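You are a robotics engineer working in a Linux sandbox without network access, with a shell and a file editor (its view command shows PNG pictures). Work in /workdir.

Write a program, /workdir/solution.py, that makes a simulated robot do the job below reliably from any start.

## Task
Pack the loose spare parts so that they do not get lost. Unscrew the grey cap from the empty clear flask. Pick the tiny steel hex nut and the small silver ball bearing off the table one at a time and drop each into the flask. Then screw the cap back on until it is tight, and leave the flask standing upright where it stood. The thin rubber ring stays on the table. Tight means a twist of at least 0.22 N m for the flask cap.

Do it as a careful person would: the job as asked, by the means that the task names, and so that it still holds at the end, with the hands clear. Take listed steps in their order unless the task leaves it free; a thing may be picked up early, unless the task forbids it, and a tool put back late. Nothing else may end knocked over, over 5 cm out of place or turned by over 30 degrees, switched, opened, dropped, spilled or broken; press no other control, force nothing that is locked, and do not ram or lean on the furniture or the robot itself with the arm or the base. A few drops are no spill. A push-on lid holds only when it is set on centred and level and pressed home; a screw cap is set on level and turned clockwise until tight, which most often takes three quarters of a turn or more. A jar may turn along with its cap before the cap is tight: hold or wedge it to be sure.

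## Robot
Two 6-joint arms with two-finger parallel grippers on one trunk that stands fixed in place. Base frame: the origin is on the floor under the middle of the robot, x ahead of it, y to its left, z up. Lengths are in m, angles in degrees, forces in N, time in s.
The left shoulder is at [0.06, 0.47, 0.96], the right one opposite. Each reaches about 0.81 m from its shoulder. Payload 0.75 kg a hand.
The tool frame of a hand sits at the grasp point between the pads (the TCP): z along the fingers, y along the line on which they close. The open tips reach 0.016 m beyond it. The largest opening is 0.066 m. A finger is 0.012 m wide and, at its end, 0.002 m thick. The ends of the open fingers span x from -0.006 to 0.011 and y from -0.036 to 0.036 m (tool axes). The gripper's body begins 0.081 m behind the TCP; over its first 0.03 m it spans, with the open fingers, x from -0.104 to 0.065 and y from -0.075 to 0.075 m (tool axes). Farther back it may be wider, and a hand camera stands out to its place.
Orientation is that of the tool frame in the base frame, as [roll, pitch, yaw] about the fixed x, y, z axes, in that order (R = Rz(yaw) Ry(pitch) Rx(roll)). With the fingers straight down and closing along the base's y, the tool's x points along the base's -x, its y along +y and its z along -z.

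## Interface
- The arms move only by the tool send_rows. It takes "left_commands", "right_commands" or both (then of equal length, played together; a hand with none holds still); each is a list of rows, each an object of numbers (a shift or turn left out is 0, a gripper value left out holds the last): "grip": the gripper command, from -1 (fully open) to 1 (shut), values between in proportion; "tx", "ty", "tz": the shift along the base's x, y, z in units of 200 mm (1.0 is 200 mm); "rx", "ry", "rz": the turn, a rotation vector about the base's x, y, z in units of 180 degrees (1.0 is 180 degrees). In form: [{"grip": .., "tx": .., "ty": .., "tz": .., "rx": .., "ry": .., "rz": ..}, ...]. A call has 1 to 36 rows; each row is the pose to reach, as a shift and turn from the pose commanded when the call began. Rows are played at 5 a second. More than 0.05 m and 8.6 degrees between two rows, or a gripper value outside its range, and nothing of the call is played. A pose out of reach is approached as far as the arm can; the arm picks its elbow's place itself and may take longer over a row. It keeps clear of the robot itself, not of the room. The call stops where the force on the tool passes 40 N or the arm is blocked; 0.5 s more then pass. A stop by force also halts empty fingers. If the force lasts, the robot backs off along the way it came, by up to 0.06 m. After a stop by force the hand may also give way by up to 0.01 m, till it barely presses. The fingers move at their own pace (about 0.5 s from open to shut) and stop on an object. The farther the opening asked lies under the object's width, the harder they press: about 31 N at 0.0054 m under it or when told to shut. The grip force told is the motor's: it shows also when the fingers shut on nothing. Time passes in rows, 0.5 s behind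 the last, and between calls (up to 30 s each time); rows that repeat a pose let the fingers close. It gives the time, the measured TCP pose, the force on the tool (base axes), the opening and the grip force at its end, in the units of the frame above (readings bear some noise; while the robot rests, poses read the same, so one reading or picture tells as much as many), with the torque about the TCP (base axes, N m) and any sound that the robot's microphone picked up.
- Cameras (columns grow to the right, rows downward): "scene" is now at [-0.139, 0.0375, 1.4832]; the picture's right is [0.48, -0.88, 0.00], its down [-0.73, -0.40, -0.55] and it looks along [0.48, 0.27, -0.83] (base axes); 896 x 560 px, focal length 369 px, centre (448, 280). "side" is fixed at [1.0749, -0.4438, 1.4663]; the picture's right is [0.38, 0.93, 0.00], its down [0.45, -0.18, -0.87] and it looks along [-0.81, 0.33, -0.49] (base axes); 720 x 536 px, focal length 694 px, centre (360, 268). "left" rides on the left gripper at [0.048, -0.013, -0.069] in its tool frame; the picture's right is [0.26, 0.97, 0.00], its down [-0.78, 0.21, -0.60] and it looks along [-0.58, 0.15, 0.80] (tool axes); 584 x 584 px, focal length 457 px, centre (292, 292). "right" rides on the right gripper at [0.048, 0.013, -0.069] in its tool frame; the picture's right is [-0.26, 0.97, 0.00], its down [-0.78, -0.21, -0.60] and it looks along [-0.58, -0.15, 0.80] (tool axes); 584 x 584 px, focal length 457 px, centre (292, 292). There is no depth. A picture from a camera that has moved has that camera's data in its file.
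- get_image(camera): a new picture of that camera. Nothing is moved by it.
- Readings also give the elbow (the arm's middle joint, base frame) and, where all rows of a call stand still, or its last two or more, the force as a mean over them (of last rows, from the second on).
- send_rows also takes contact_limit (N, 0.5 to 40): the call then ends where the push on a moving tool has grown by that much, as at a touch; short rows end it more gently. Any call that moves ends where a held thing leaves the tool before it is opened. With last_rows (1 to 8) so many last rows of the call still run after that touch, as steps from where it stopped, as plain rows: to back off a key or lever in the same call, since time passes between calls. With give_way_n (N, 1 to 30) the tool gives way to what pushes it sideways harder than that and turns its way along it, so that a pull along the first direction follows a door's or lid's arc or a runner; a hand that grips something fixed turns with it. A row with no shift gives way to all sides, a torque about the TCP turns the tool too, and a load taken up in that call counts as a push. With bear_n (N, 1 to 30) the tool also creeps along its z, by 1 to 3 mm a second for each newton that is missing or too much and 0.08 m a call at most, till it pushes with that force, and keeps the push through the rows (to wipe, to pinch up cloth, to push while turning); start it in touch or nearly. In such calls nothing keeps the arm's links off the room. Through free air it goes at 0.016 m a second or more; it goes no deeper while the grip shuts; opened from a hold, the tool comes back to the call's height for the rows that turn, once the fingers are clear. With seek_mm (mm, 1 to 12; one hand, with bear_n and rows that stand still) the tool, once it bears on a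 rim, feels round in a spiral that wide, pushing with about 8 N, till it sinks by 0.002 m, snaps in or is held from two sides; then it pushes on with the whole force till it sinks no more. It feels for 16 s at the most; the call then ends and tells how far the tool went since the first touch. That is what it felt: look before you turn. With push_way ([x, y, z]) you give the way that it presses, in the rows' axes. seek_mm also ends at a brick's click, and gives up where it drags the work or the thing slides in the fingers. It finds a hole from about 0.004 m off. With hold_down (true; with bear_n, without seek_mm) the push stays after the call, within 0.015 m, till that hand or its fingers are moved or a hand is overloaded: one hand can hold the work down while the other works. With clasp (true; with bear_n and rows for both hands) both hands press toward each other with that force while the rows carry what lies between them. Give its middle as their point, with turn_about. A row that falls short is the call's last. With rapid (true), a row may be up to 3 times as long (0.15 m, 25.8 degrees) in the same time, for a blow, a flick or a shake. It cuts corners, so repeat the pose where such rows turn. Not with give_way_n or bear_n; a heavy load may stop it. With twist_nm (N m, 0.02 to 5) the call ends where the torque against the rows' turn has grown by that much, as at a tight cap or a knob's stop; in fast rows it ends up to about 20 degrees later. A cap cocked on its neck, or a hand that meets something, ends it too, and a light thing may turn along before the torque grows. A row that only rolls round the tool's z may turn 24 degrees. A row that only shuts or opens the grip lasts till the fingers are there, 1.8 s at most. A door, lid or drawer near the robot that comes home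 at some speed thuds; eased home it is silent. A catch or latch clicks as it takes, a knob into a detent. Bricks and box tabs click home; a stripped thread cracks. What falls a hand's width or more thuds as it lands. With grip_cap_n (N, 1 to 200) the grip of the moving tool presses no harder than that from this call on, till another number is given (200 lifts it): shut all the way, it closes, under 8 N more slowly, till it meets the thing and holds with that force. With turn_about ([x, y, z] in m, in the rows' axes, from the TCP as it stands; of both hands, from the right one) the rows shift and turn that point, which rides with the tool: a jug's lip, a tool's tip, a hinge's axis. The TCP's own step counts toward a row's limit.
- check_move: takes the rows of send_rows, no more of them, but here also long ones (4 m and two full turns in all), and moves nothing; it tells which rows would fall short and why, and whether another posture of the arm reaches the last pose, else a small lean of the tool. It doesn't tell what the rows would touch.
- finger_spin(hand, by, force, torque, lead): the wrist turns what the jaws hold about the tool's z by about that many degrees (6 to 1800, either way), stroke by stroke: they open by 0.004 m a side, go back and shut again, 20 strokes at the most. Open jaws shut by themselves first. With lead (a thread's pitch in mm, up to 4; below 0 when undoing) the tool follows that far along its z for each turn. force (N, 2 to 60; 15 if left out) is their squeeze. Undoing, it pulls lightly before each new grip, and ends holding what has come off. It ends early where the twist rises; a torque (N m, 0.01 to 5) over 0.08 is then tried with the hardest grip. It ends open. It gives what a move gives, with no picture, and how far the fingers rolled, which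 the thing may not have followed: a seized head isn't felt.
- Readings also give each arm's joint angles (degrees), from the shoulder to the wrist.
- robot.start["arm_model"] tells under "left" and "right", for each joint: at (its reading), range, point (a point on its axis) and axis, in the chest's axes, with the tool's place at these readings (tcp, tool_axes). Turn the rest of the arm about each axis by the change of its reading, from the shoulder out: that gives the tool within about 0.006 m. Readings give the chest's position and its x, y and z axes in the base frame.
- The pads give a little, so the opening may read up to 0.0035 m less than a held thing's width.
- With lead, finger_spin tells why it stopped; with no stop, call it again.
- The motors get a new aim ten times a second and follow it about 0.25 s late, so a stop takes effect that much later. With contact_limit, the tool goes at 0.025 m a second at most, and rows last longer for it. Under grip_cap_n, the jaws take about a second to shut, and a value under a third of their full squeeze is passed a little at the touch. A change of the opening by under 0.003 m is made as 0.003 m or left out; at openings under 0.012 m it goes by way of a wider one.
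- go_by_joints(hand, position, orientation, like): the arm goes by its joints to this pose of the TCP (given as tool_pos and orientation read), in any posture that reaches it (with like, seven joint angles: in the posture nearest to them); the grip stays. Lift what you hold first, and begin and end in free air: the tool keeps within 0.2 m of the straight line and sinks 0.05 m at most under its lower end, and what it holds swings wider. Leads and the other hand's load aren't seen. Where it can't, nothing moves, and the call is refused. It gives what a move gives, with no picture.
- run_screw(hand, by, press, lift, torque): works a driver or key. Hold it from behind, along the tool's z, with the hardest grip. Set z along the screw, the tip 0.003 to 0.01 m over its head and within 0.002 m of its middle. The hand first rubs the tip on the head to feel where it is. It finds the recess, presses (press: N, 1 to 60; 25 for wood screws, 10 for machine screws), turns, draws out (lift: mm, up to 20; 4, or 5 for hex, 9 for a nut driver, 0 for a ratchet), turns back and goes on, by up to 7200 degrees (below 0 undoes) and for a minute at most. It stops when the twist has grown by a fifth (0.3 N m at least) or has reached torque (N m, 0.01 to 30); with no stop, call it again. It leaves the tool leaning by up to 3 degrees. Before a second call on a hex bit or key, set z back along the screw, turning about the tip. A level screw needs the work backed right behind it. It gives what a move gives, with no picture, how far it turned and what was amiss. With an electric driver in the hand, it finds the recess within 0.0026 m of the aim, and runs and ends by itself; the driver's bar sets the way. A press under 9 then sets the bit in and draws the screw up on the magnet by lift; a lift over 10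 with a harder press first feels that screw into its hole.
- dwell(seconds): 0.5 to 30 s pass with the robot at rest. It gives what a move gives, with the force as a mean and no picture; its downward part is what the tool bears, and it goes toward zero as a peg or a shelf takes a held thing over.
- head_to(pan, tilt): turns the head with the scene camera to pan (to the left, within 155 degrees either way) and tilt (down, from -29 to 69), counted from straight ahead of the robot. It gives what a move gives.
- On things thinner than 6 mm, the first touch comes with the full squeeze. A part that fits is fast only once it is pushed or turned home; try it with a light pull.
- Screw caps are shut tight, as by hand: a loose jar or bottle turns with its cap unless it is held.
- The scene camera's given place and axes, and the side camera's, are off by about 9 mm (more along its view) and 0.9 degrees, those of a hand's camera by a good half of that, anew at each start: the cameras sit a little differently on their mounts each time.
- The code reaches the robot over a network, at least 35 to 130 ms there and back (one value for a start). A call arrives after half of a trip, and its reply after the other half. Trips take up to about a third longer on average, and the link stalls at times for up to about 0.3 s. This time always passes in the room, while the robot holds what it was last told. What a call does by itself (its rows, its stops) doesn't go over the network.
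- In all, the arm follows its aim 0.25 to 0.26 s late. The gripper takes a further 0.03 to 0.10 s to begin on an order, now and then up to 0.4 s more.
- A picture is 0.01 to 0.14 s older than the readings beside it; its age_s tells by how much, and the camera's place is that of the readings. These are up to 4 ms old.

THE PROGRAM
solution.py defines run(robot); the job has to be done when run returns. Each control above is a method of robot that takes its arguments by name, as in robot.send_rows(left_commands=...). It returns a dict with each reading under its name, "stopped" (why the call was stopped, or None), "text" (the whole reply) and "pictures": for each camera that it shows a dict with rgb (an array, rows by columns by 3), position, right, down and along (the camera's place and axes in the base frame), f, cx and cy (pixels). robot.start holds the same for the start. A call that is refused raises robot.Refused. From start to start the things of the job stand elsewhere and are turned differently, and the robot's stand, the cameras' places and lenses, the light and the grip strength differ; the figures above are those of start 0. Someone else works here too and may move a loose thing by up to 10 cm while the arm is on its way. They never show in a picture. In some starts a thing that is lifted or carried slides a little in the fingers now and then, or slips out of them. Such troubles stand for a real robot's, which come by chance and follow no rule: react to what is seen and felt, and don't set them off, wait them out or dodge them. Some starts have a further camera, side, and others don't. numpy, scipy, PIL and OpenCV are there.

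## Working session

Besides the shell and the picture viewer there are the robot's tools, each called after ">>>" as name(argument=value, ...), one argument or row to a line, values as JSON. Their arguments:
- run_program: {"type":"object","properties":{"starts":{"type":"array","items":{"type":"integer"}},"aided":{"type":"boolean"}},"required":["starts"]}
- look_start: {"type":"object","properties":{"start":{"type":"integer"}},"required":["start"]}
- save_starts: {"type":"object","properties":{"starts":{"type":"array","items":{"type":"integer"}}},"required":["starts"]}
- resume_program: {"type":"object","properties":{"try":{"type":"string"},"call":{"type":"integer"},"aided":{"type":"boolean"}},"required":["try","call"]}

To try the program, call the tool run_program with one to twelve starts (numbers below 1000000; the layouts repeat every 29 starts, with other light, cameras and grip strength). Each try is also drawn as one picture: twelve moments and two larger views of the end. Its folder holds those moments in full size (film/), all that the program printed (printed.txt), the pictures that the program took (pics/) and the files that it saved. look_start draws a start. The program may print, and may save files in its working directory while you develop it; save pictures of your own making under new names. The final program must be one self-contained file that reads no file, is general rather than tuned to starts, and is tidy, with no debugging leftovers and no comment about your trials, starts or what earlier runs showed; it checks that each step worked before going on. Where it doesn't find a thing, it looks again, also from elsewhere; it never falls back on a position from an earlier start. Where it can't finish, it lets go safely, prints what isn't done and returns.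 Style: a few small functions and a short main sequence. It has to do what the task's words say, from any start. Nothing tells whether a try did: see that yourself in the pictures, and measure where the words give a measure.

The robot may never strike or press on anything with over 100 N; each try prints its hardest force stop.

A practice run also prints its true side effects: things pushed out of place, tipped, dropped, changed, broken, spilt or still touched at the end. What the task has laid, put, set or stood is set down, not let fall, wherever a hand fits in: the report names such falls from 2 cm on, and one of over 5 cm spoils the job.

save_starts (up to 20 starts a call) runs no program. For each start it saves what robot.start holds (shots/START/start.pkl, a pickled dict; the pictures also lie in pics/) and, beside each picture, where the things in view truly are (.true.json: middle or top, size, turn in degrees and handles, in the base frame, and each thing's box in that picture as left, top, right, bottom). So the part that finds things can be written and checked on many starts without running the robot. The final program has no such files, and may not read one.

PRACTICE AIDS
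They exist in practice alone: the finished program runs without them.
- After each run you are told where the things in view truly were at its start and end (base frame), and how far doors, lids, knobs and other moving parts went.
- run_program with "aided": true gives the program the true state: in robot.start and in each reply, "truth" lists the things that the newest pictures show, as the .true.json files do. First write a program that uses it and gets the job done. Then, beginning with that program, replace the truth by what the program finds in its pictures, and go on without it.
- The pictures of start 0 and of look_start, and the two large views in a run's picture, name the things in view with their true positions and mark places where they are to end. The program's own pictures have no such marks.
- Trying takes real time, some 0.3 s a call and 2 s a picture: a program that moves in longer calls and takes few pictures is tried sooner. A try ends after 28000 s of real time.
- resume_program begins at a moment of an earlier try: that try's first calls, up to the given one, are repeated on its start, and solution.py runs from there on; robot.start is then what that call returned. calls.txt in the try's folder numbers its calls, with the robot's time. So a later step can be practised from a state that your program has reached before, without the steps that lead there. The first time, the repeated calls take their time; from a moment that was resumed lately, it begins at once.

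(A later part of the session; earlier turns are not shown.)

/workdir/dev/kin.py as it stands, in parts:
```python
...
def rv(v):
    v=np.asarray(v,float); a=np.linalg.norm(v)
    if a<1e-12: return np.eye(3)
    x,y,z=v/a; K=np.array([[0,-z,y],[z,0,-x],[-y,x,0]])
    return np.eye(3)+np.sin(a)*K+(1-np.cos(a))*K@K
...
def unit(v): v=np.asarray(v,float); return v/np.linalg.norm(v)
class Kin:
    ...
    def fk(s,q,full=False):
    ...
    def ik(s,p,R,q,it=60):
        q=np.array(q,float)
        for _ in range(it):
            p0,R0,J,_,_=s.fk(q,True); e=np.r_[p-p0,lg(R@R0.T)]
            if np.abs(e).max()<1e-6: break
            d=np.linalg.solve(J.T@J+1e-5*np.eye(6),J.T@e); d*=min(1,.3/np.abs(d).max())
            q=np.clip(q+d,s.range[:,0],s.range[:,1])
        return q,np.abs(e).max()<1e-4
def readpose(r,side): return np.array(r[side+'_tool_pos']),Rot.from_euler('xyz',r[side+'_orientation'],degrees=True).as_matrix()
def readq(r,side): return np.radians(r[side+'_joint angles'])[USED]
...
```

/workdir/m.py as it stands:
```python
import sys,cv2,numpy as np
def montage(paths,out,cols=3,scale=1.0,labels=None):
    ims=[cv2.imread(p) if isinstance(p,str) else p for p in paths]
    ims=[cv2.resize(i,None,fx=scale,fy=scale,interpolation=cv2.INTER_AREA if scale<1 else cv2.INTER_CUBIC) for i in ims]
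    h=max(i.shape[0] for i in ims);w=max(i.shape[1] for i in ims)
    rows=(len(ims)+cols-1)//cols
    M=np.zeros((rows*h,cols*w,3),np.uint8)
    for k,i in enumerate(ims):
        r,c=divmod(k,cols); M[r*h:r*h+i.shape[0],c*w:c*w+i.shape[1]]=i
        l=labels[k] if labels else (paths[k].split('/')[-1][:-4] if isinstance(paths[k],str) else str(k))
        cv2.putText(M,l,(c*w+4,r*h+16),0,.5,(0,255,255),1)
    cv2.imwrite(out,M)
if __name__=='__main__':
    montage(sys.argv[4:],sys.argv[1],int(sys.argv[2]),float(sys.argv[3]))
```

```bash
cd /workdir; python3 m.py v/a.png 6 0.5 $(ls runs/004_start0/pics/*_left.png | tail -22 | head -12) $(ls runs/004_start0/pics/*_right.png | tail -22| head -12)
cat > dev/fr.py <<'E'
import sys; sys.path.insert(0,'/workdir/dev')
from kin import *
np.set_printoptions(precision=2,suppress=True,linewidth=200)
for run in sys.argv[1:]:
  L=pickle.load(open(run+'/log.pkl','rb')); st=L[0][2]
  for s in ['left','right']:
    k=Kin(st,s); p,R=readpose(st,s); qc=readq(st,s); E=[];T=[];FK=[];DQ=[];qp=qc
    for n,a,o in L[1:]:
        if n=='send_rows' and s+'_commands' in a:
            r=a[s+'_commands'][-1]; p=p+.2*np.array([r['tx'],r['ty'],r['tz']]); R=rv(np.pi*np.array([r['rx'],r['ry'],r['rz']]))@R
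            q=readq(o,s); pm,Rm=readpose(o,s); FK.append(k.fk(q)[0]-pm)
            q,_=k.ik(pm,Rm,q); qc,_=k.ik(p,R,q); J=k.fk(q,True)[2]
            tau=J.T@np.r_[o.get(s+'_mean force',o[s+'_wrist_force']),o[s+'_wrist_torque']]
            E.append(np.degrees(qc-q));T.append(tau);DQ.append(np.degrees(q-qp));qp=q
    E=np.array(E);T=np.array(T);DQ=np.array(DQ)
    print(run,s,'fk err',np.abs(FK).max(0)*1000)
    for j in range(6):
        c=np.polyfit(E[:,j],T[:,j],1); up=DQ[:,j]>2; dn=DQ[:,j]<-2
        print(j,'K Nm/deg',c,'res',np.std(T[:,j]-np.polyval(c,E[:,j])).round(3),'lead+ %.2f %.2f lead- %.2f %.2f'%(E[up,j].mean(),E[up,j].std(),E[dn,j].mean(),E[dn,j].std()),'tau+ %.2f %.2f tau- %.2f %.2f'%(T[up,j].mean(),T[up,j].std(),T[dn,j].mean(),T[dn,j].std()))
    if s=='left' and run==sys.argv[1]:
        for i in range(36): print(i//6,DQ[-36+i],E[-36+i],T[-36+i])
E
python3 dev/fr.py runs/004_start0 runs/004_start6
```

```text
runs/004_start0 left fk err [0.43 0.46 0.49]
0 K Nm/deg [-0.18  0.1 ] res 0.438 lead+ 0.54 0.48 lead- 0.43 0.37 tau+ -0.30 0.63 tau- 0.04 0.62
1 K Nm/deg [0.04 0.36] res 0.757 lead+ 0.49 0.57 lead- -0.95 0.40 tau+ 0.99 0.88 tau- 0.09 0.11
2 K Nm/deg [-2.3  0.7] res 2.417 lead+ 0.29 0.55 lead- -0.55 0.80 tau+ -3.31 0.94 tau- 4.45 0.37
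3 K Nm/deg [-0.24 -0.17] res 0.184 lead+ -0.67 0.24 lead- -0.63 0.50 tau+ 0.03 0.24 tau- 0.04 0.26
4 K Nm/deg [1.44 0.52] res 1.753 lead+ -0.24 0.51 lead- -0.41 0.48 tau+ 1.09 2.74 tau- -0.96 2.03
5 K Nm/deg [-0.02  0.02] res 0.037 lead+ 0.32 0.49 lead- 0.12 0.31 tau+ -0.02 0.03 tau- 0.03 0.04
0 [ 2.5  -0.74  0.17  0.11  0.37  0.04] [ 1.28 -0.31  0.4  -0.74 -0.32  0.64] [-0.3   0.02 -1.19 -0.29 -0.63 -0.02]
0 [-0.71  0.01  0.01 -0.   -0.02 -0.21] [ 1.   -0.32  0.39 -0.74 -0.3   0.85] [ 0.28  0.34 -0.26  0.22 -0.24  0.  ]
0 [-0.88  0.02 -0.05  0.    0.04  0.02] [ 0.88 -0.34  0.44 -0.74 -0.34  0.83] [0.28 0.7  1.37 0.21 0.13 0.03]
0 [-0.83 -0.01  0.    0.   -0.    0.17] [ 0.71 -0.33  0.44 -0.74 -0.34  0.67] [ 0.3   0.55  0.32  0.22 -0.01 -0.03]
0 [-1.28 -0.01 -0.05  0.   -0.03 -0.28] [ 1.   -0.32  0.49 -0.74 -0.3   0.95] [ 0.22  0.52  0.41  0.13 -0.38  0.03]
0 [ 0.64 -0.03  0.02  0.    0.    0.24] [ 1.36 -0.29  0.46 -0.74 -0.3   0.71] [-0.32  0.73  1.39 -0.34  0.13 -0.04]
1 [ 0.25  2.17  0.05 -0.03 -0.02  0.04] [ 1.1   0.54  0.41 -0.71 -0.29  0.67] [-0.28 -0.27  1.4  -0.22  0.92 -0.  ]
1 [ 0.07  0.   -0.02  0.    0.02  0.07] [ 1.04 -0.46  0.44 -0.71 -0.31  0.6 ] [-0.27  0.36 -0.1  -0.23 -0.48 -0.03]
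1 [-0.   -0.16 -0.1   0.    0.16 -0.  ] [ 1.04 -1.3   0.54 -0.71 -0.47  0.6 ] [-0.09  1.67  0.28 -0.09 -1.17  0.02]
1 [-0.03 -1.26  0.02  0.02  0.04  0.07] [ 1.08 -1.04  0.51 -0.73 -0.51  0.53] [-0.16  1.28 -1.39 -0.19 -1.32 -0.02]
1 [ 0.   -0.82 -0.03  0.01  0.05  0.01] [ 1.08 -1.22  0.54 -0.75 -0.56  0.53] [ 0.06  1.   -1.45  0.03 -1.69  0.03]
1 [ 0.02 -0.04  0.01  0.   -0.07  0.02] [ 1.05 -0.18  0.53 -0.75 -0.48  0.5 ] [-0.08  0.47  0.91 -0.11  0.44  0.04]
2 [ 0.08  0.06  2.48 -0.03  0.06  0.07] [ 0.97 -0.24  1.05 -0.71 -0.53  0.43] [-0.01 -0.46 -2.22  0.03 -0.78  0.02]
2 [-0.07 -0.02 -0.38  0.   -0.01 -0.07] [ 1.04 -0.23  0.42 -0.72 -0.53  0.5 ] [ 0.    0.74  2.9  -0.01  1.02  0.02]
2 [ 0.05 -0.03 -0.75  0.01 -0.02  0.05] [ 1.   -0.2   0.18 -0.73 -0.51  0.46] [-0.02  1.2   2.9  -0.08  1.03 -0.01]
2 [-0.03 -0.02 -1.13  0.01 -0.06 -0.02] [ 1.03 -0.18  0.31 -0.74 -0.46  0.48] [ 0.15  0.87  2.86  0.09  0.79 -0.01]
2 [ 0.02  0.06 -1.03  0.01  0.06  0.03] [ 1.   -0.24  0.33 -0.75 -0.52  0.45] [ 0.07  0.94  2.59  0.    0.61 -0.01]
2 [ 0.02 -0.04  0.38 -0.    0.06  0.02] [ 0.98 -0.21  0.96 -0.75 -0.58  0.43] [-0.08 -0.62 -2.16 -0.04 -1.11  0.04]
3 [-0.04  0.01  0.07  2.97 -0.02 -0.06] [ 1.02 -0.21  0.89 -0.72 -0.57  0.49] [-0.21 -0.35 -1.4  -0.15 -0.89  0.03]
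3 [-0.09 -0.03  0.04 -0.74 -0.01 -0.33] [ 1.11 -0.19  0.85 -0.98 -0.55  0.82] [-0.03 -0.64 -2.45  0.15 -1.03 -0.  ]
3 [-0.12 -0.02  0.11 -0.85 -0.02 -0.  ] [ 1.23 -0.17  0.74 -1.13 -0.54  0.82] [ 0.02 -0.44 -2.39  0.15 -1.06 -0.04]
3 [ 0.14  0.04 -0.05 -1.06  0.09  0.19] [ 1.09 -0.21  0.79 -1.07 -0.62  0.63] [ 0.21 -0.18 -0.93  0.25 -0.76 -0.05]
3 [-0.1  -0.04  0.11 -0.85 -0.08 -0.08] [ 1.18 -0.17  0.69 -1.22 -0.54  0.71] [ 0.03 -0.55 -2.49  0.12 -1.08 -0.02]
3 [ 0.07 -0.01 -0.01  0.42  0.03 -0.09] [ 1.11 -0.16  0.69 -0.64 -0.57  0.8 ] [-0.2   0.05  0.16 -0.19 -0.17  0.01]
4 [ 0.04  0.01  0.01 -0.03  2.67  0.06] [ 1.07 -0.17  0.68 -0.6  -0.24  0.74] [-0.12 -0.02 -1.37 -0.09 -1.01 -0.01]
4 [ 0.03  0.07 -0.05  0.01 -0.42  0.02] [ 1.04 -0.24  0.73 -0.61 -0.82  0.71] [-0.05  0.06 -1.2  -0.05 -0.19  0.05]
4 [ 0.05 -0.1   0.12  0.02 -1.22  0.14] [ 0.99 -0.14  0.61 -0.63 -0.6   0.57] [-0.3  -0.1  -1.02 -0.27 -0.05 -0.02]
4 [ 0.    0.1  -0.09  0.01 -0.91 -0.  ] [ 0.99 -0.24  0.71 -0.64 -0.69  0.58] [-0.08  0.08 -0.14 -0.07  0.37  0.02]
4 [ 0.   -0.05  0.09  0.01 -1.04 -0.01] [ 0.99 -0.2   0.62 -0.65 -0.66  0.58] [-0.01 -0.    0.11 -0.02  0.57  0.07]
4 [ 0.05 -0.04  0.07 -0.01  0.47  0.05] [ 0.94 -0.15  0.55 -0.64 -0.12  0.53] [-0.05 -0.24 -1.12 -0.08 -1.02  0.  ]
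5 [ 0.02 -0.04  0.06 -0.02 -0.04  2.91] [ 0.93 -0.11  0.49 -0.63 -0.08  0.63] [-0.05 -0.22 -1.16 -0.03 -0.92 -0.02]
5 [-0.01 -0.01  0.01  0.01  0.01 -0.9 ] [ 0.94 -0.1   0.48 -0.63 -0.09  0.53] [-0.   -0.25 -0.87  0.02 -0.75  0.07]
5 [-0.01  0.04 -0.02  0.01  0.08 -0.8 ] [ 0.94 -0.14  0.5  -0.64 -0.17  0.33] [-0.02 -0.08 -0.79  0.02 -0.8   0.06]
5 [ 0.02  0.02 -0.06  0.    0.25 -1.18] [ 0.92 -0.16  0.56 -0.64 -0.42  0.51] [-0.06  0.29  0.8  -0.05 -0.18  0.07]
5 [-0.    0.   -0.02 -0.    0.13 -0.8 ] [ 0.92 -0.17  0.58 -0.64 -0.55  0.3 ] [ 0.09  0.42  0.78  0.02 -0.31  0.04]
5 [-0.   -0.05  0.07  0.   -0.12  0.3 ] [ 0.92 -0.11  0.51 -0.64 -0.44  1.01] [ 0.02 -0.18 -1.63 -0.01 -0.32 -0.02]
runs/004_start0 right fk err [0.52 0.39 0.71]
0 K Nm/deg [-0.57  0.03] res 0.661 lead+ -0.02 0.25 lead- -0.04 0.27 tau+ -0.37 0.68 tau- 0.28 0.52
1 K Nm/deg [0.81 0.91] res 0.836 lead+ 0.31 0.17 lead- -1.17 0.45 tau+ 1.40 1.10 tau- -0.15 0.24
2 K Nm/deg [-7.55 -1.84] res 2.08 lead+ 0.15 0.18 lead- -0.74 0.30 tau+ -4.04 0.87 tau- 4.93 0.66
3 K Nm/deg [-0.2  0. ] res 0.266 lead+ -0.17 0.40 lead- -0.14 0.52 tau+ -0.04 0.27 tau- 0.18 0.29
4 K Nm/deg [2.32 0.1 ] res 2.669 lead+ 0.38 0.50 lead- -0.23 0.32 tau+ 1.22 2.64 tau- -0.49 2.97
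5 K Nm/deg [0.02 0.  ] res 0.043 lead+ -0.11 0.34 lead- -0.05 0.19 tau+ -0.03 0.04 tau- 0.03 0.02
runs/004_start6 left fk err [0.46 0.43 0.54]
0 K Nm/deg [-0.03 -0.  ] res 0.458 lead+ 0.38 0.38 lead- 0.29 0.37 tau+ -0.27 0.63 tau- 0.00 0.68
1 K Nm/deg [0.13 0.35] res 0.869 lead+ 0.23 0.57 lead- -1.12 0.37 tau+ 1.31 0.93 tau- -0.08 0.16
2 K Nm/deg [-2.51  1.15] res 2.705 lead+ 0.64 0.63 lead- -0.04 0.83 tau+ -3.69 0.83 tau- 4.77 0.37
3 K Nm/deg [-0.16 -0.06] res 0.221 lead+ -0.55 0.26 lead- -0.57 0.38 tau+ 0.00 0.27 tau- 0.04 0.29
4 K Nm/deg [1.08 0.46] res 1.905 lead+ -0.38 0.49 lead- -0.49 0.37 tau+ 1.24 2.80 tau- -1.12 2.10
5 K Nm/deg [-0.02  0.01] res 0.03 lead+ 0.35 0.29 lead- -0.13 0.45 tau+ -0.02 0.03 tau- 0.03 0.03
runs/004_start6 right fk err [0.39 0.6  0.41]
0 K Nm/deg [-0.5  0. ] res 0.656 lead+ 0.04 0.38 lead- -0.11 0.29 tau+ -0.36 0.71 tau- 0.24 0.51
1 K Nm/deg [0.8  1.04] res 1.14 lead+ 0.30 0.49 lead- -1.37 0.46 tau+ 1.72 1.33 tau- -0.42 0.38
2 K Nm/deg [-3.31 -0.62] res 3.816 lead+ 0.33 0.50 lead- -0.94 0.85 tau+ -4.62 0.94 tau- 5.63 0.84
3 K Nm/deg [-0.18  0.01] res 0.331 lead+ -0.03 0.34 lead- -0.10 0.52 tau+ -0.05 0.35 tau- 0.15 0.31
4 K Nm/deg [2.85 0.08] res 2.93 lead+ 0.26 0.39 lead- -0.06 0.52 tau+ 1.42 2.93 tau- -0.58 3.30
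5 K Nm/deg [-0.03  0.01] res 0.046 lead+ 0.14 0.36 lead- -0.16 0.28 tau+ -0.03 0.04 tau- 0.04 0.03
```

View /workdir/v/a.png

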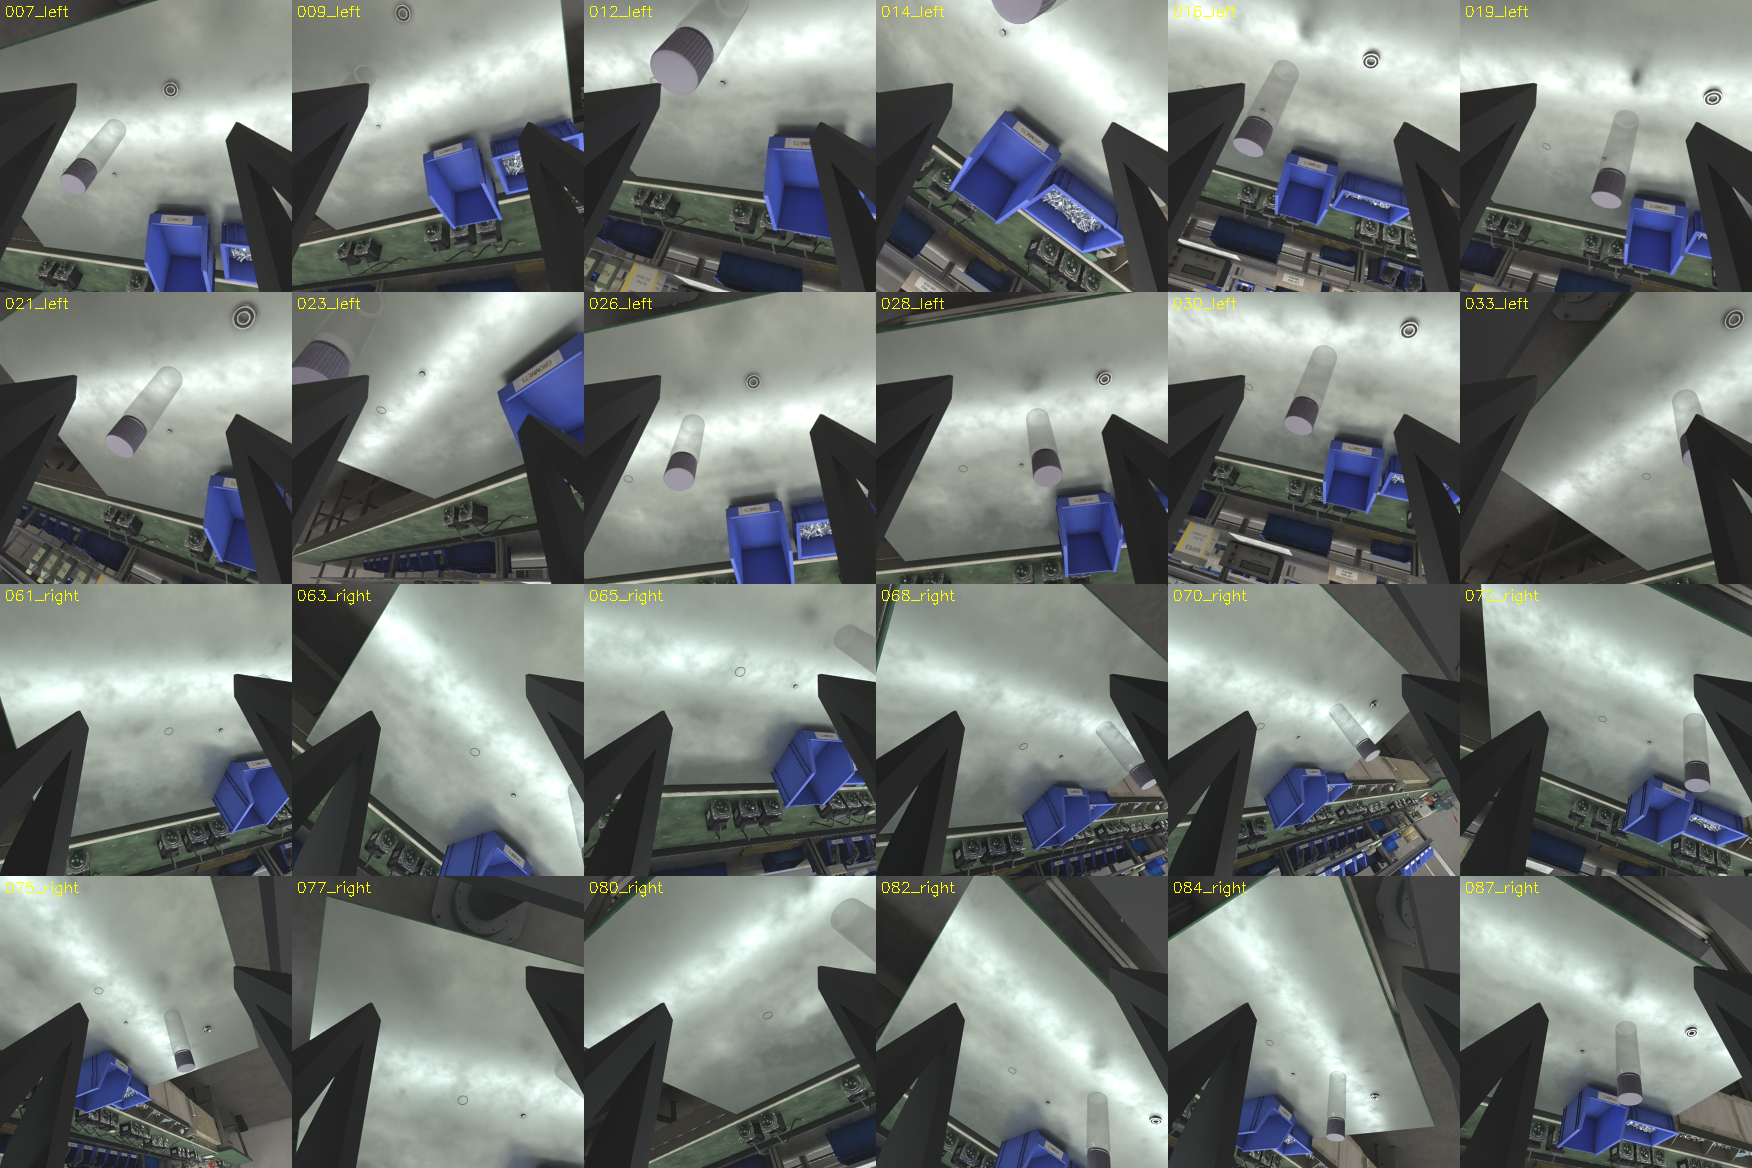

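```bash
cd /workdir; cat > dev/crops.py <<'E'
import sys; sys.path.insert(0,'/workdir/dev'); sys.path.insert(0,'/workdir')
from kin import *
import cv2
from m import montage
def proj(p,X):
    d=np.array(X)-p['position']; z=d@p['along']
    return np.array([p['cx']+p['f']*(d@p['right'])/z,p['cy']+p['f']*(d@p['down'])/z])
ims=[]
for run in ['runs/004_start0','runs/004_start6']:
  L=pickle.load(open(run+'/log.pkl','rb'))
  k=0
  for n,a,o in L[1:]:
    if n=='get_image' and a['camera']!='scene':
        p=o['pictures'][a['camera']]
        for t in o['truth']:
            if t['name']=='steel nut' and 'box' in t:
                b=t['box'];c=np.array([b[0]+b[2],b[1]+b[3]])/2
                ims.append(cv2.resize(cv2.getRectSubPix(p['rgb'][...,::-1].copy(),(40,40),tuple(c)),None,fx=4,fy=4,interpolation=cv2.INTER_CUBIC))
print(o.keys(),len(ims))
montage(ims[:50],'v/a.png',10)
print([o['truth'] for n,a,o in L if n=='get_image'][3])
E
python3 dev/crops.py
```

```text
dict_keys(['stopped', 'text', 'time', 'left_tool_pos', 'left_orientation', 'left_wrist_force', 'left_mean force', 'left_wrist_torque', 'left_grip_width', 'left_grasp_force', 'left_joint angles', 'left_elbow', 'right_tool_pos', 'right_orientation', 'right_wrist_force', 'right_mean force', 'right_wrist_torque', 'right_grip_width', 'right_grasp_force', 'right_joint angles', 'right_elbow', "left joints allow a turn about the tool's z of", 'chest position', 'chest axes', 'head pan, tilt', 'truth', 'pictures']) 0Traceback (most recent call last):
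  File "/workdir/dev/crops.py", line 20, in <module>
    montage(ims[:50],'v/a.png',10)
    ~~~~~~~^^^^^^^^^^^^^^^^^^^^^^^
  File "/workdir/m.py", line 5, in montage
    h=max(i.shape[0] for i in ims);w=max(i.shape[1] for i in ims)
ValueError: max() iterable argument is empty
```

View /workdir/v/a.png

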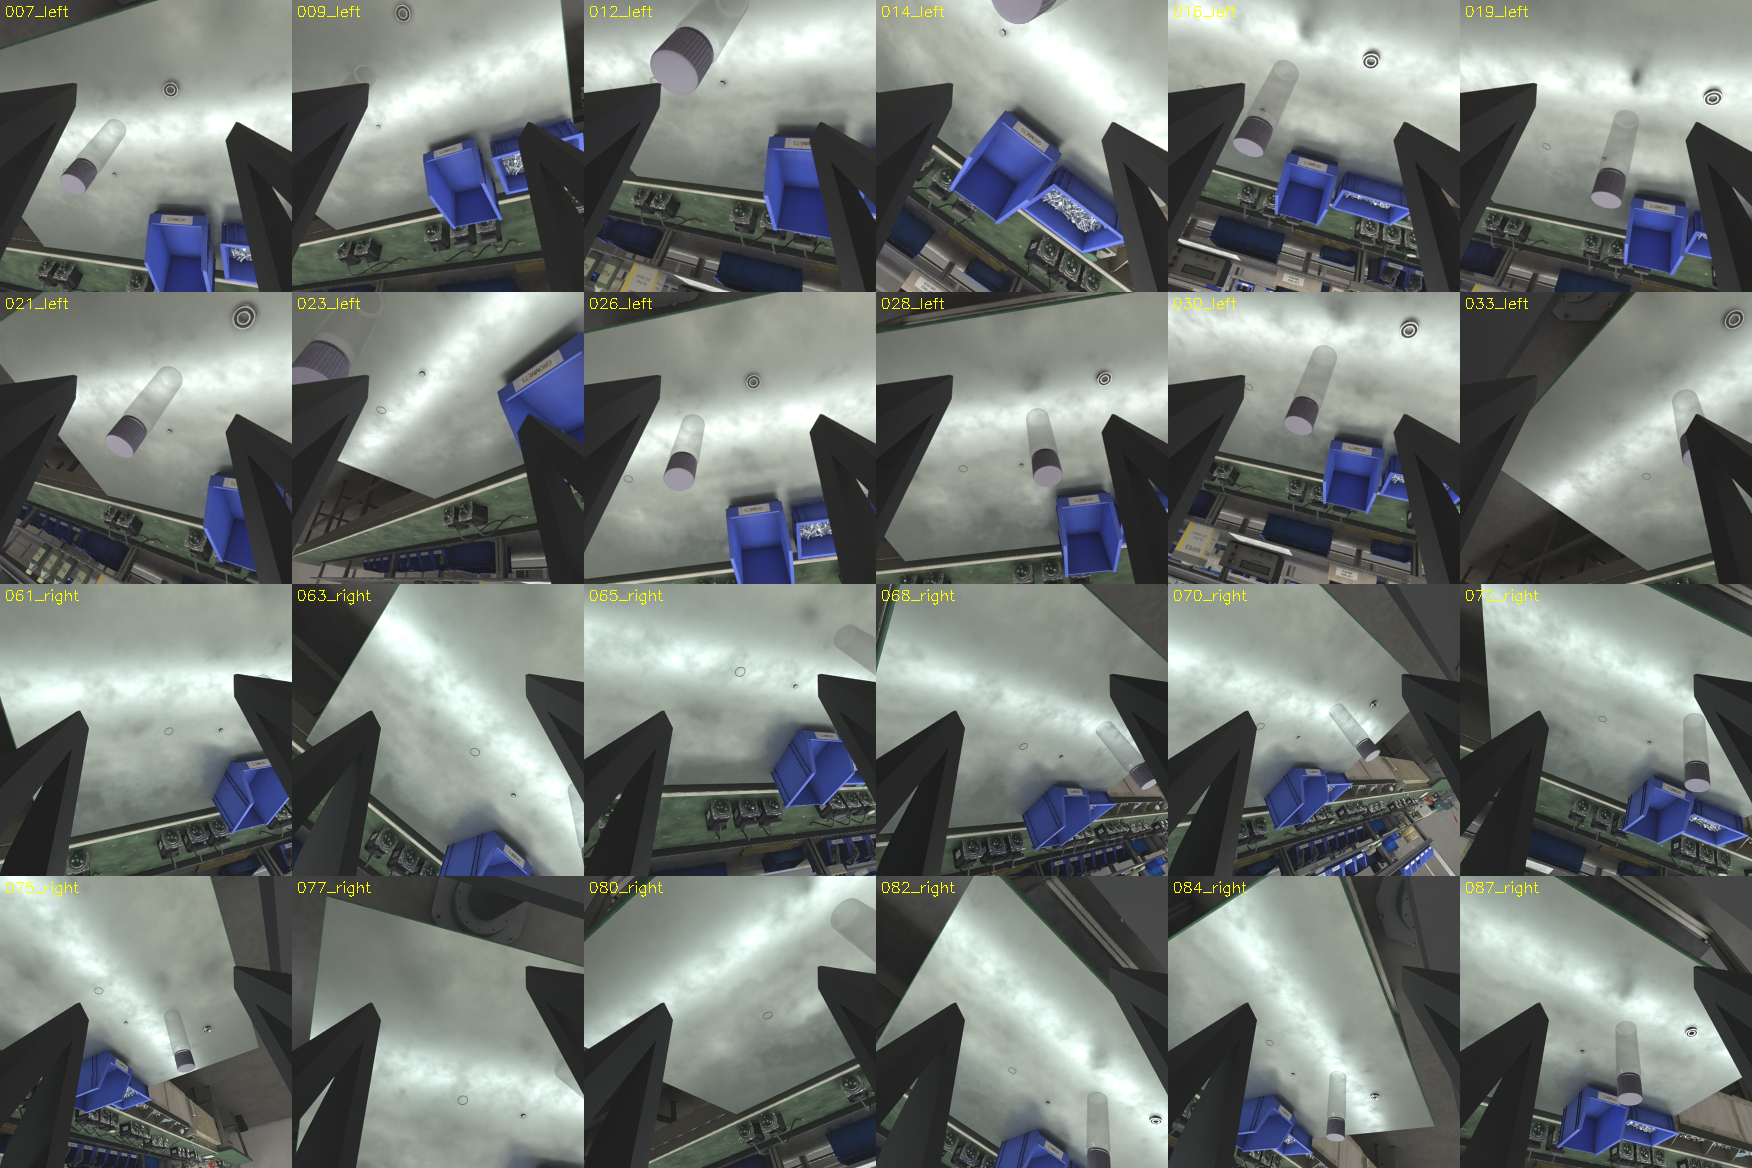

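```bash
cd /workdir; cat > dev/tracks.py <<'E'
import sys; sys.path.insert(0,'/workdir/dev')
from kin import *
import cv2
def views(run):
    L=pickle.load(open(run+'/log.pkl','rb')); st=L[0][2]; K={s:Kin(st,s) for s in('left','right')}
    V=[];last=st
    for n,a,o in L:
        if 'left_tool_pos' in o: last=o
        for c,p in o.get('pictures',{}).items():
            v=dict(cam=c,rgb=p['rgb'],p=np.array(p['position']),R=Rot.from_matrix(np.array([p['right'],p['down'],p['along']]).T).as_matrix(),f=p['f'],c=np.array([p['cx'],p['cy']]),read=last)
            if c in K:
                v['tp'],v['tR']=readpose(last,c); v['q']=K[c].ik(v['tp'],v['tR'],readq(last,c))[0]
            V.append(v)
    return V,K,L
def tracks(V):
    sift=cv2.SIFT_create(nfeatures=1500,contrastThreshold=.02)
    masks={}
    for c in('left','right'):
        G=np.array([v['rgb'].mean(2) for v in V if v['cam']==c]); masks[c]=(cv2.dilate((np.percentile(G,90,axis=0)<62).astype(np.uint8),np.ones((13,13)))==0).astype(np.uint8)
    for v in V:
        k,d=sift.detectAndCompute(cv2.cvtColor(v['rgb'],cv2.COLOR_RGB2GRAY),masks.get(v['cam']))
        v['k']=np.array([x.pt for x in k])-.25+.5; v['d']=np.sqrt(d/d.sum(1,keepdims=True)).astype(np.float32)
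    bf=cv2.BFMatcher(); par={}
    def find(a):
        while par.setdefault(a,a)!=a: a=par[a]
        return a
    for i,a in enumerate(V):
        for j,b in enumerate(V[:i]):
            m=[x for x,y in bf.knnMatch(a['d'],b['d'],k=2) if x.distance<.75*y.distance]
            if len(m)<15: continue
            ia=np.array([x.queryIdx for x in m]);ib=np.array([x.trainIdx for x in m])
            xa=(a['k'][ia]-a['c'])/a['f'];xb=(b['k'][ib]-b['c'])/b['f']
            ra=np.c_[xa,np.ones(len(m))]@a['R'].T; rb=np.c_[xb,np.ones(len(m))]@b['R'].T
            nn=np.cross(ra,unit(a['p']-b['p']+1e-9)); nn/=np.linalg.norm(nn,axis=1,keepdims=True)
            g=np.abs((nn*rb).sum(1))<.15
            if g.sum()<12: continue
            E,inl=cv2.findEssentialMat(xa[g],xb[g],np.eye(3),cv2.RANSAC,.999,.8/450)
            if inl is None or inl.sum()<12: continue
            for x,y in zip(ia[g][inl[:,0]>0],ib[g][inl[:,0]>0]): par[find((i,x))]=find((j,y))
    T={}
    for a in list(par): T.setdefault(find(a),[]).append(a)
    return [[(i,V[i]['k'][x]) for i,x in t] for t in T.values() if len(t)>=3 and len({i for i,_ in t})==len(t)]
if __name__=='__main__':
    for run in sys.argv[1:]:
        V,K,L=views(run); T=tracks(V); print(len(V),len(T),np.bincount([i for t in T for i,_ in t]))
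        for v in V: v.pop('d')
        pickle.dump((V,T),open(run+'/tracks.pkl','wb'))
E
time python3 dev/tracks.py runs/004_start0 runs/004_start6
```

```text
49 937 [ 14  11 140   0  31  72  69 131 136 178 150 114  52  47  52 189   7 172
 156 124  95  14   4  86  82 135 165  79  54  91 125 148  66 131   0  50
  47  72  69   1 122 169  87   2  47  41  69 120 108]
49 602 [  8   3  57   0  12  62  43 114  53  99  65  94  68  32   9 125   0  75
  93  31  59   4  13  75  30  82  83  79  57  56  66 129  64  78   0  32
  42  72  74   0 107 117  57   0  42  22  26 111  89]
real	0m24.043s
user	0m30.165s
sys	0m1.083s
```

```bash
cd /workdir; cat > dev/ba.py <<'E'
import sys; sys.path.insert(0,'/workdir/dev')
from kin import *
from scipy.optimize import least_squares
np.set_printoptions(precision=2,suppress=True,linewidth=200)
def setup(run):
    V,T=pickle.load(open(run+'/tracks.pkl','rb')); st=V[0]['read']; K={s:Kin(st,s) for s in('left','right')}
    ci=np.array([i for t in T for i,_ in t]); pi=np.array([k for k,t in enumerate(T) for _ in t]); uv=np.array([x for t in T for _,x in t])
    f=np.array([v['f'] for v in V])[ci]; c=np.array([v['c'] for v in V])[ci]
    for v in V:
        if 'q' in v:
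            v['mp']=v['tR'].T@(v['p']-v['tp']); v['mR']=v['tR'].T@v['R']
    return V,K,ci,pi,(uv-c)/f[:,None],f
def resid(P,R,ci,pi,xy,f,w):
    d=np.einsum('nij,nj->ni',R[ci],np.c_[xy,np.ones(len(xy))]); d/=np.linalg.norm(d,axis=1,keepdims=True)
    M0=np.eye(3)-d[:,:,None]*d[:,None,:]; ww=w.copy()
    for it in range(2):
        M=M0*ww[:,None,None]
        A=np.zeros((pi.max()+1,3,3));b=np.zeros((pi.max()+1,3)); np.add.at(A,pi,M); np.add.at(b,pi,np.einsum('nij,nj->ni',M,P[ci]))
        X=np.linalg.solve(A+1e-9*np.eye(3),b[...,None])[...,0]
        ww=w/np.maximum(((X[pi]-P[ci])**2).sum(1),.01)
    Y=np.einsum('nji,nj->ni',R[ci],X[pi]-P[ci])
    return (Y[:,:2]/np.maximum(Y[:,2:],.02)-xy)*f[:,None],X
def solve(fun,x,ci,pi,xy,f,prior,scales=(20,5,2,1,.7,.7),w=None):
    w=np.ones(len(ci)) if w is None else w
    for sc in scales:
        for it in range(3):
            r,_=resid(*fun(x),ci,pi,xy,f,w); e=np.linalg.norm(r,axis=1); w=1/(1+(e/sc)**2)**2+1e-6
            g=lambda x:np.r_[(resid(*fun(x),ci,pi,xy,f,w)[0]*np.sqrt(w)[:,None]).ravel()/.4,x/prior]
            r0=g(x); J=np.array([(g(x+1e-6*v)-r0)/1e-6 for v in np.eye(len(x))]).T
            H=J.T@J; x=x-np.linalg.solve(H,J.T@r0)
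    r,X=resid(*fun(x),ci,pi,xy,f,w); e=np.linalg.norm(r,axis=1)
    return x,e,w,np.sqrt(np.diag(np.linalg.inv(H)))
if __name__=='__main__':
  for run in sys.argv[1:]:
    V,K,ci,pi,xy,f=setup(run)
    fixed=[i for i,v in enumerate(V) if 'q' not in v]
    N=15
    def fun(x):
        P=[];R=[]
        for i,v in enumerate(V):
            if 'q' in v:
                y=x[:N] if v['cam']=='left' else x[N:2*N]; k=K[v['cam']]
                p,r,J,A,Pt=k.fk(v['q'],True)
                dq=y[:6].copy(); 
                dq[[1,2,4]]+=y[12:15]*np.array([-np.cross(A[j],Pt[4]*.5+p*.5-Pt[j])[2] for j in(1,2,4)])
                p,r=k.fk(v['q']+dq); P.append(p+r@(v['mp']+y[6:9])); R.append(r@rv(y[9:12])@v['mR'])
            else:
                y=x[2*N+6*fixed.index(i):][:6]; P.append(v['p']+y[:3]); R.append(rv(y[3:])@v['R'])
        return np.array(P),np.array(R)
    prior=np.r_[np.tile(np.r_[[.05]*6,[.02]*3,[.05]*3,[.1]*3],2),np.tile([.01]*3+[.02]*3,len(fixed))]
    x,e,w,sd=solve(fun,np.zeros(len(prior)),ci,pi,xy,f,prior)
    print(run,'median',np.median(e),(e<1).mean())
    for o in(0,N): print('dq',np.degrees(x[o:o+6]),'+-',np.degrees(sd[o:o+6]),'\n  t',x[o+6:o+9]*1e3,sd[o+6:o+9]*1e3,'r',np.degrees(x[o+9:o+12]),'sag deg/m',np.degrees(x[o+12:o+15]),np.degrees(sd[o+12:o+15]))
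    print(np.array([np.median(e[ci==i]) if (ci==i).any() else 0 for i in range(len(V))]))
    pickle.dump((x,w,fun(x)),open(run+'/ba.pkl','wb'))
E
time python3 dev/ba.py runs/004_start0 runs/004_start6
```

```text
runs/004_start0 median 1556.0269005578289 0.017943743937924344
dq [ 33.36  75.38 -40.19  10.67   0.25 573.05] +- [0.2  0.44 0.85 0.15 0.21 0.17] 
  t [181.42 139.06  -0.95] [1.29 1.6  1.44] r [-640.3  -162.03  278.46] sag deg/m [-133.2   -40.28  -67.3 ] [0.66 2.36 4.19]
dq [ -22.7   -98.2   -20.75  -23.33  -11.07 -570.43] +- [0.19 0.28 0.53 0.11 0.11 0.44] 
  t [-139.36 -752.45  311.17] [5.03 8.74 1.8 ] r [440.65   2.45 639.  ] sag deg/m [103.86  70.88 -59.99] [0.24 1.64 2.9 ]
[ 162.14 7723.79  789.35    0.    124.12  587.6   449.53  119.53  204.38  500.28  506.6   230.68  221.58  620.09 1839.88  264.35 5790.34 1119.6   481.29 1700.25 1119.22  823.93 3266.41  586.06
  278.42  364.91  242.09 5241.11 6502.66 4177.68 7690.65 7752.75 3426.36 7960.68    0.   4004.27 7658.19 9783.21 4380.49 1230.79 7081.49 7528.47 5210.3  5581.86 8455.59 5749.05 6247.35 6698.83
 4664.48]
runs/004_start6 median 1.0627643211810964 0.49427833148763384
dq [-2.06 -0.88  0.68  5.31 -1.6   0.94] +- [0.43 0.08 0.11 0.01 0.03 1.97] 
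  t [-3.7  -1.38  2.66] [0.56 1.54 0.4 ] r [-0.22  0.29 -1.01] sag deg/m [0.65 0.15 0.45] [0.06 0.22 0.4 ]
dq [ 5.43  5.03 -8.72 -0.49  7.03  4.35] +- [0.46 0.24 0.43 0.02 0.12 1.96] 
  t [ 15.57 104.65  10.99] [4.65 3.15 1.87] r [ 2.28 -2.13  2.98] sag deg/m [-2.65  1.3  -0.94] [0.21 1.03 1.63]
[  0.31 405.68   0.29   0.     0.24   0.4    0.38   0.34   0.46   0.25   0.39   0.24   0.19   0.34   1.49   0.47   0.     0.65   0.83   0.27   0.38   0.33   1.99   0.3    0.6    0.32   0.45   6.2
  21.24   8.34   9.37   9.39  31.82   1.82   0.    54.91  21.07   7.52  16.97   0.     3.59   4.91  25.02   0.    13.28  10.09  13.72   3.93   0.24]
real	0m28.992s
user	0m29.026s
sys	0m0.108s
```

```bash
cd /workdir; python3 - <<'E'
s=open('dev/ba.py').read()
s=s.replace("""    return (Y[:,:2]/np.maximum(Y[:,2:],.02)-xy)*f[:,None],X""","""    Y/=np.linalg.norm(Y,axis=1,keepdims=True); Y*=np.sign(Y[:,2:])
    return (Y[:,:2]-xy*Y[:,2:])*f[:,None],X""")
s=s.replace("scales=(20,5,2,1,.7,.7)","scales=(40,20,10,5,2,1,.7)")
s=s.replace(""".ravel()/.4,x/prior]""",""".ravel()/(.4 if sc<1 else sc**1.5),x/prior]""")
s=s.replace("""H=J.T@J; x=x-np.linalg.solve(H,J.T@r0)""","""H=J.T@J; d=np.linalg.solve(H,J.T@r0)
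            for _ in range(8):
                if (g(x-d)**2).sum()<(r0**2).sum(): x=x-d; break
                d/=2""")
s=s.replace("[.05]*6,[.02]*3,[.05]*3,[.1]*3","[.04]*6,[.005]*3,[.02]*3,[.03]*3")
open('dev/ba.py','w').write(s)
E
time python3 dev/ba.py runs/004_start0 runs/004_start6
```

```text
runs/004_start0 median 0.27505740182707 0.7914645974781765
dq [ 1.31  0.27  0.31 -3.04  0.21  1.78] +- [0.03 0.06 0.08 0.01 0.02 1.  ] 
  t [ 0.71 -3.5   3.42] [0.33 0.85 0.24] r [ 0.12 -0.95 -0.1 ] sag deg/m [-0.05 -0.38  0.65] [0.05 0.16 0.29]
dq [-1.11  0.01 -0.01  2.2   2.38  0.14] +- [0.02 0.07 0.12 0.01 0.03 1.01] 
  t [ 3.78 -3.85 -0.26] [0.29 0.94 0.33] r [ 0.14 -0.06  0.18] sag deg/m [0.38 0.23 0.19] [0.05 0.25 0.42]
[ 0.21  2.91  0.24  0.    0.2   0.29  0.21  0.23  0.22  0.21  0.3   0.23  0.14  0.23  0.54  0.31  0.67  0.33  0.28  0.42  0.36  0.4   1.72  0.26  0.26  0.36  0.25  0.39  0.55  0.37  0.28  0.22  0.47
  0.26  0.    0.5   0.79  0.24  0.54  0.71  0.24  0.22  0.28 10.01  0.52  0.41  0.43  0.21  0.18]
runs/004_start6 median 0.31110226777305555 0.7456626061277224
dq [-1.41 -0.42  0.27  5.35 -1.42  1.46] +- [0.04 0.08 0.11 0.01 0.03 1.  ] 
  t [-1.67  0.96  2.52] [0.31 0.84 0.36] r [-0.17  0.07 -0.41] sag deg/m [ 0.28  0.12 -1.1 ] [0.06 0.22 0.4 ]
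dq [-0.4  -0.2   0.35 -0.58  0.9   2.41] +- [0.03 0.09 0.15 0.01 0.04 1.01] 
  t [-0.72  1.79 -2.6 ] [0.4  0.87 0.37] r [0.22 0.29 0.54] sag deg/m [0.07 0.49 0.2 ] [0.07 0.32 0.53]
[  0.25 188.8    0.21   0.     0.2    0.31   0.43   0.25   0.35   0.28   0.31   0.24   0.18   0.35   3.48   0.44   0.     0.47   0.36   0.35   0.37   0.15   1.13   0.22   0.33   0.3    0.33   0.31
   0.51   0.34   0.31   0.3    0.49   0.32   0.     1.58   0.3    0.26   0.35   0.     0.26   0.23   0.59   0.     0.85   0.41   1.17   0.26   0.19]
real	0m36.822s
user	0m36.819s
sys	0m0.136s
```

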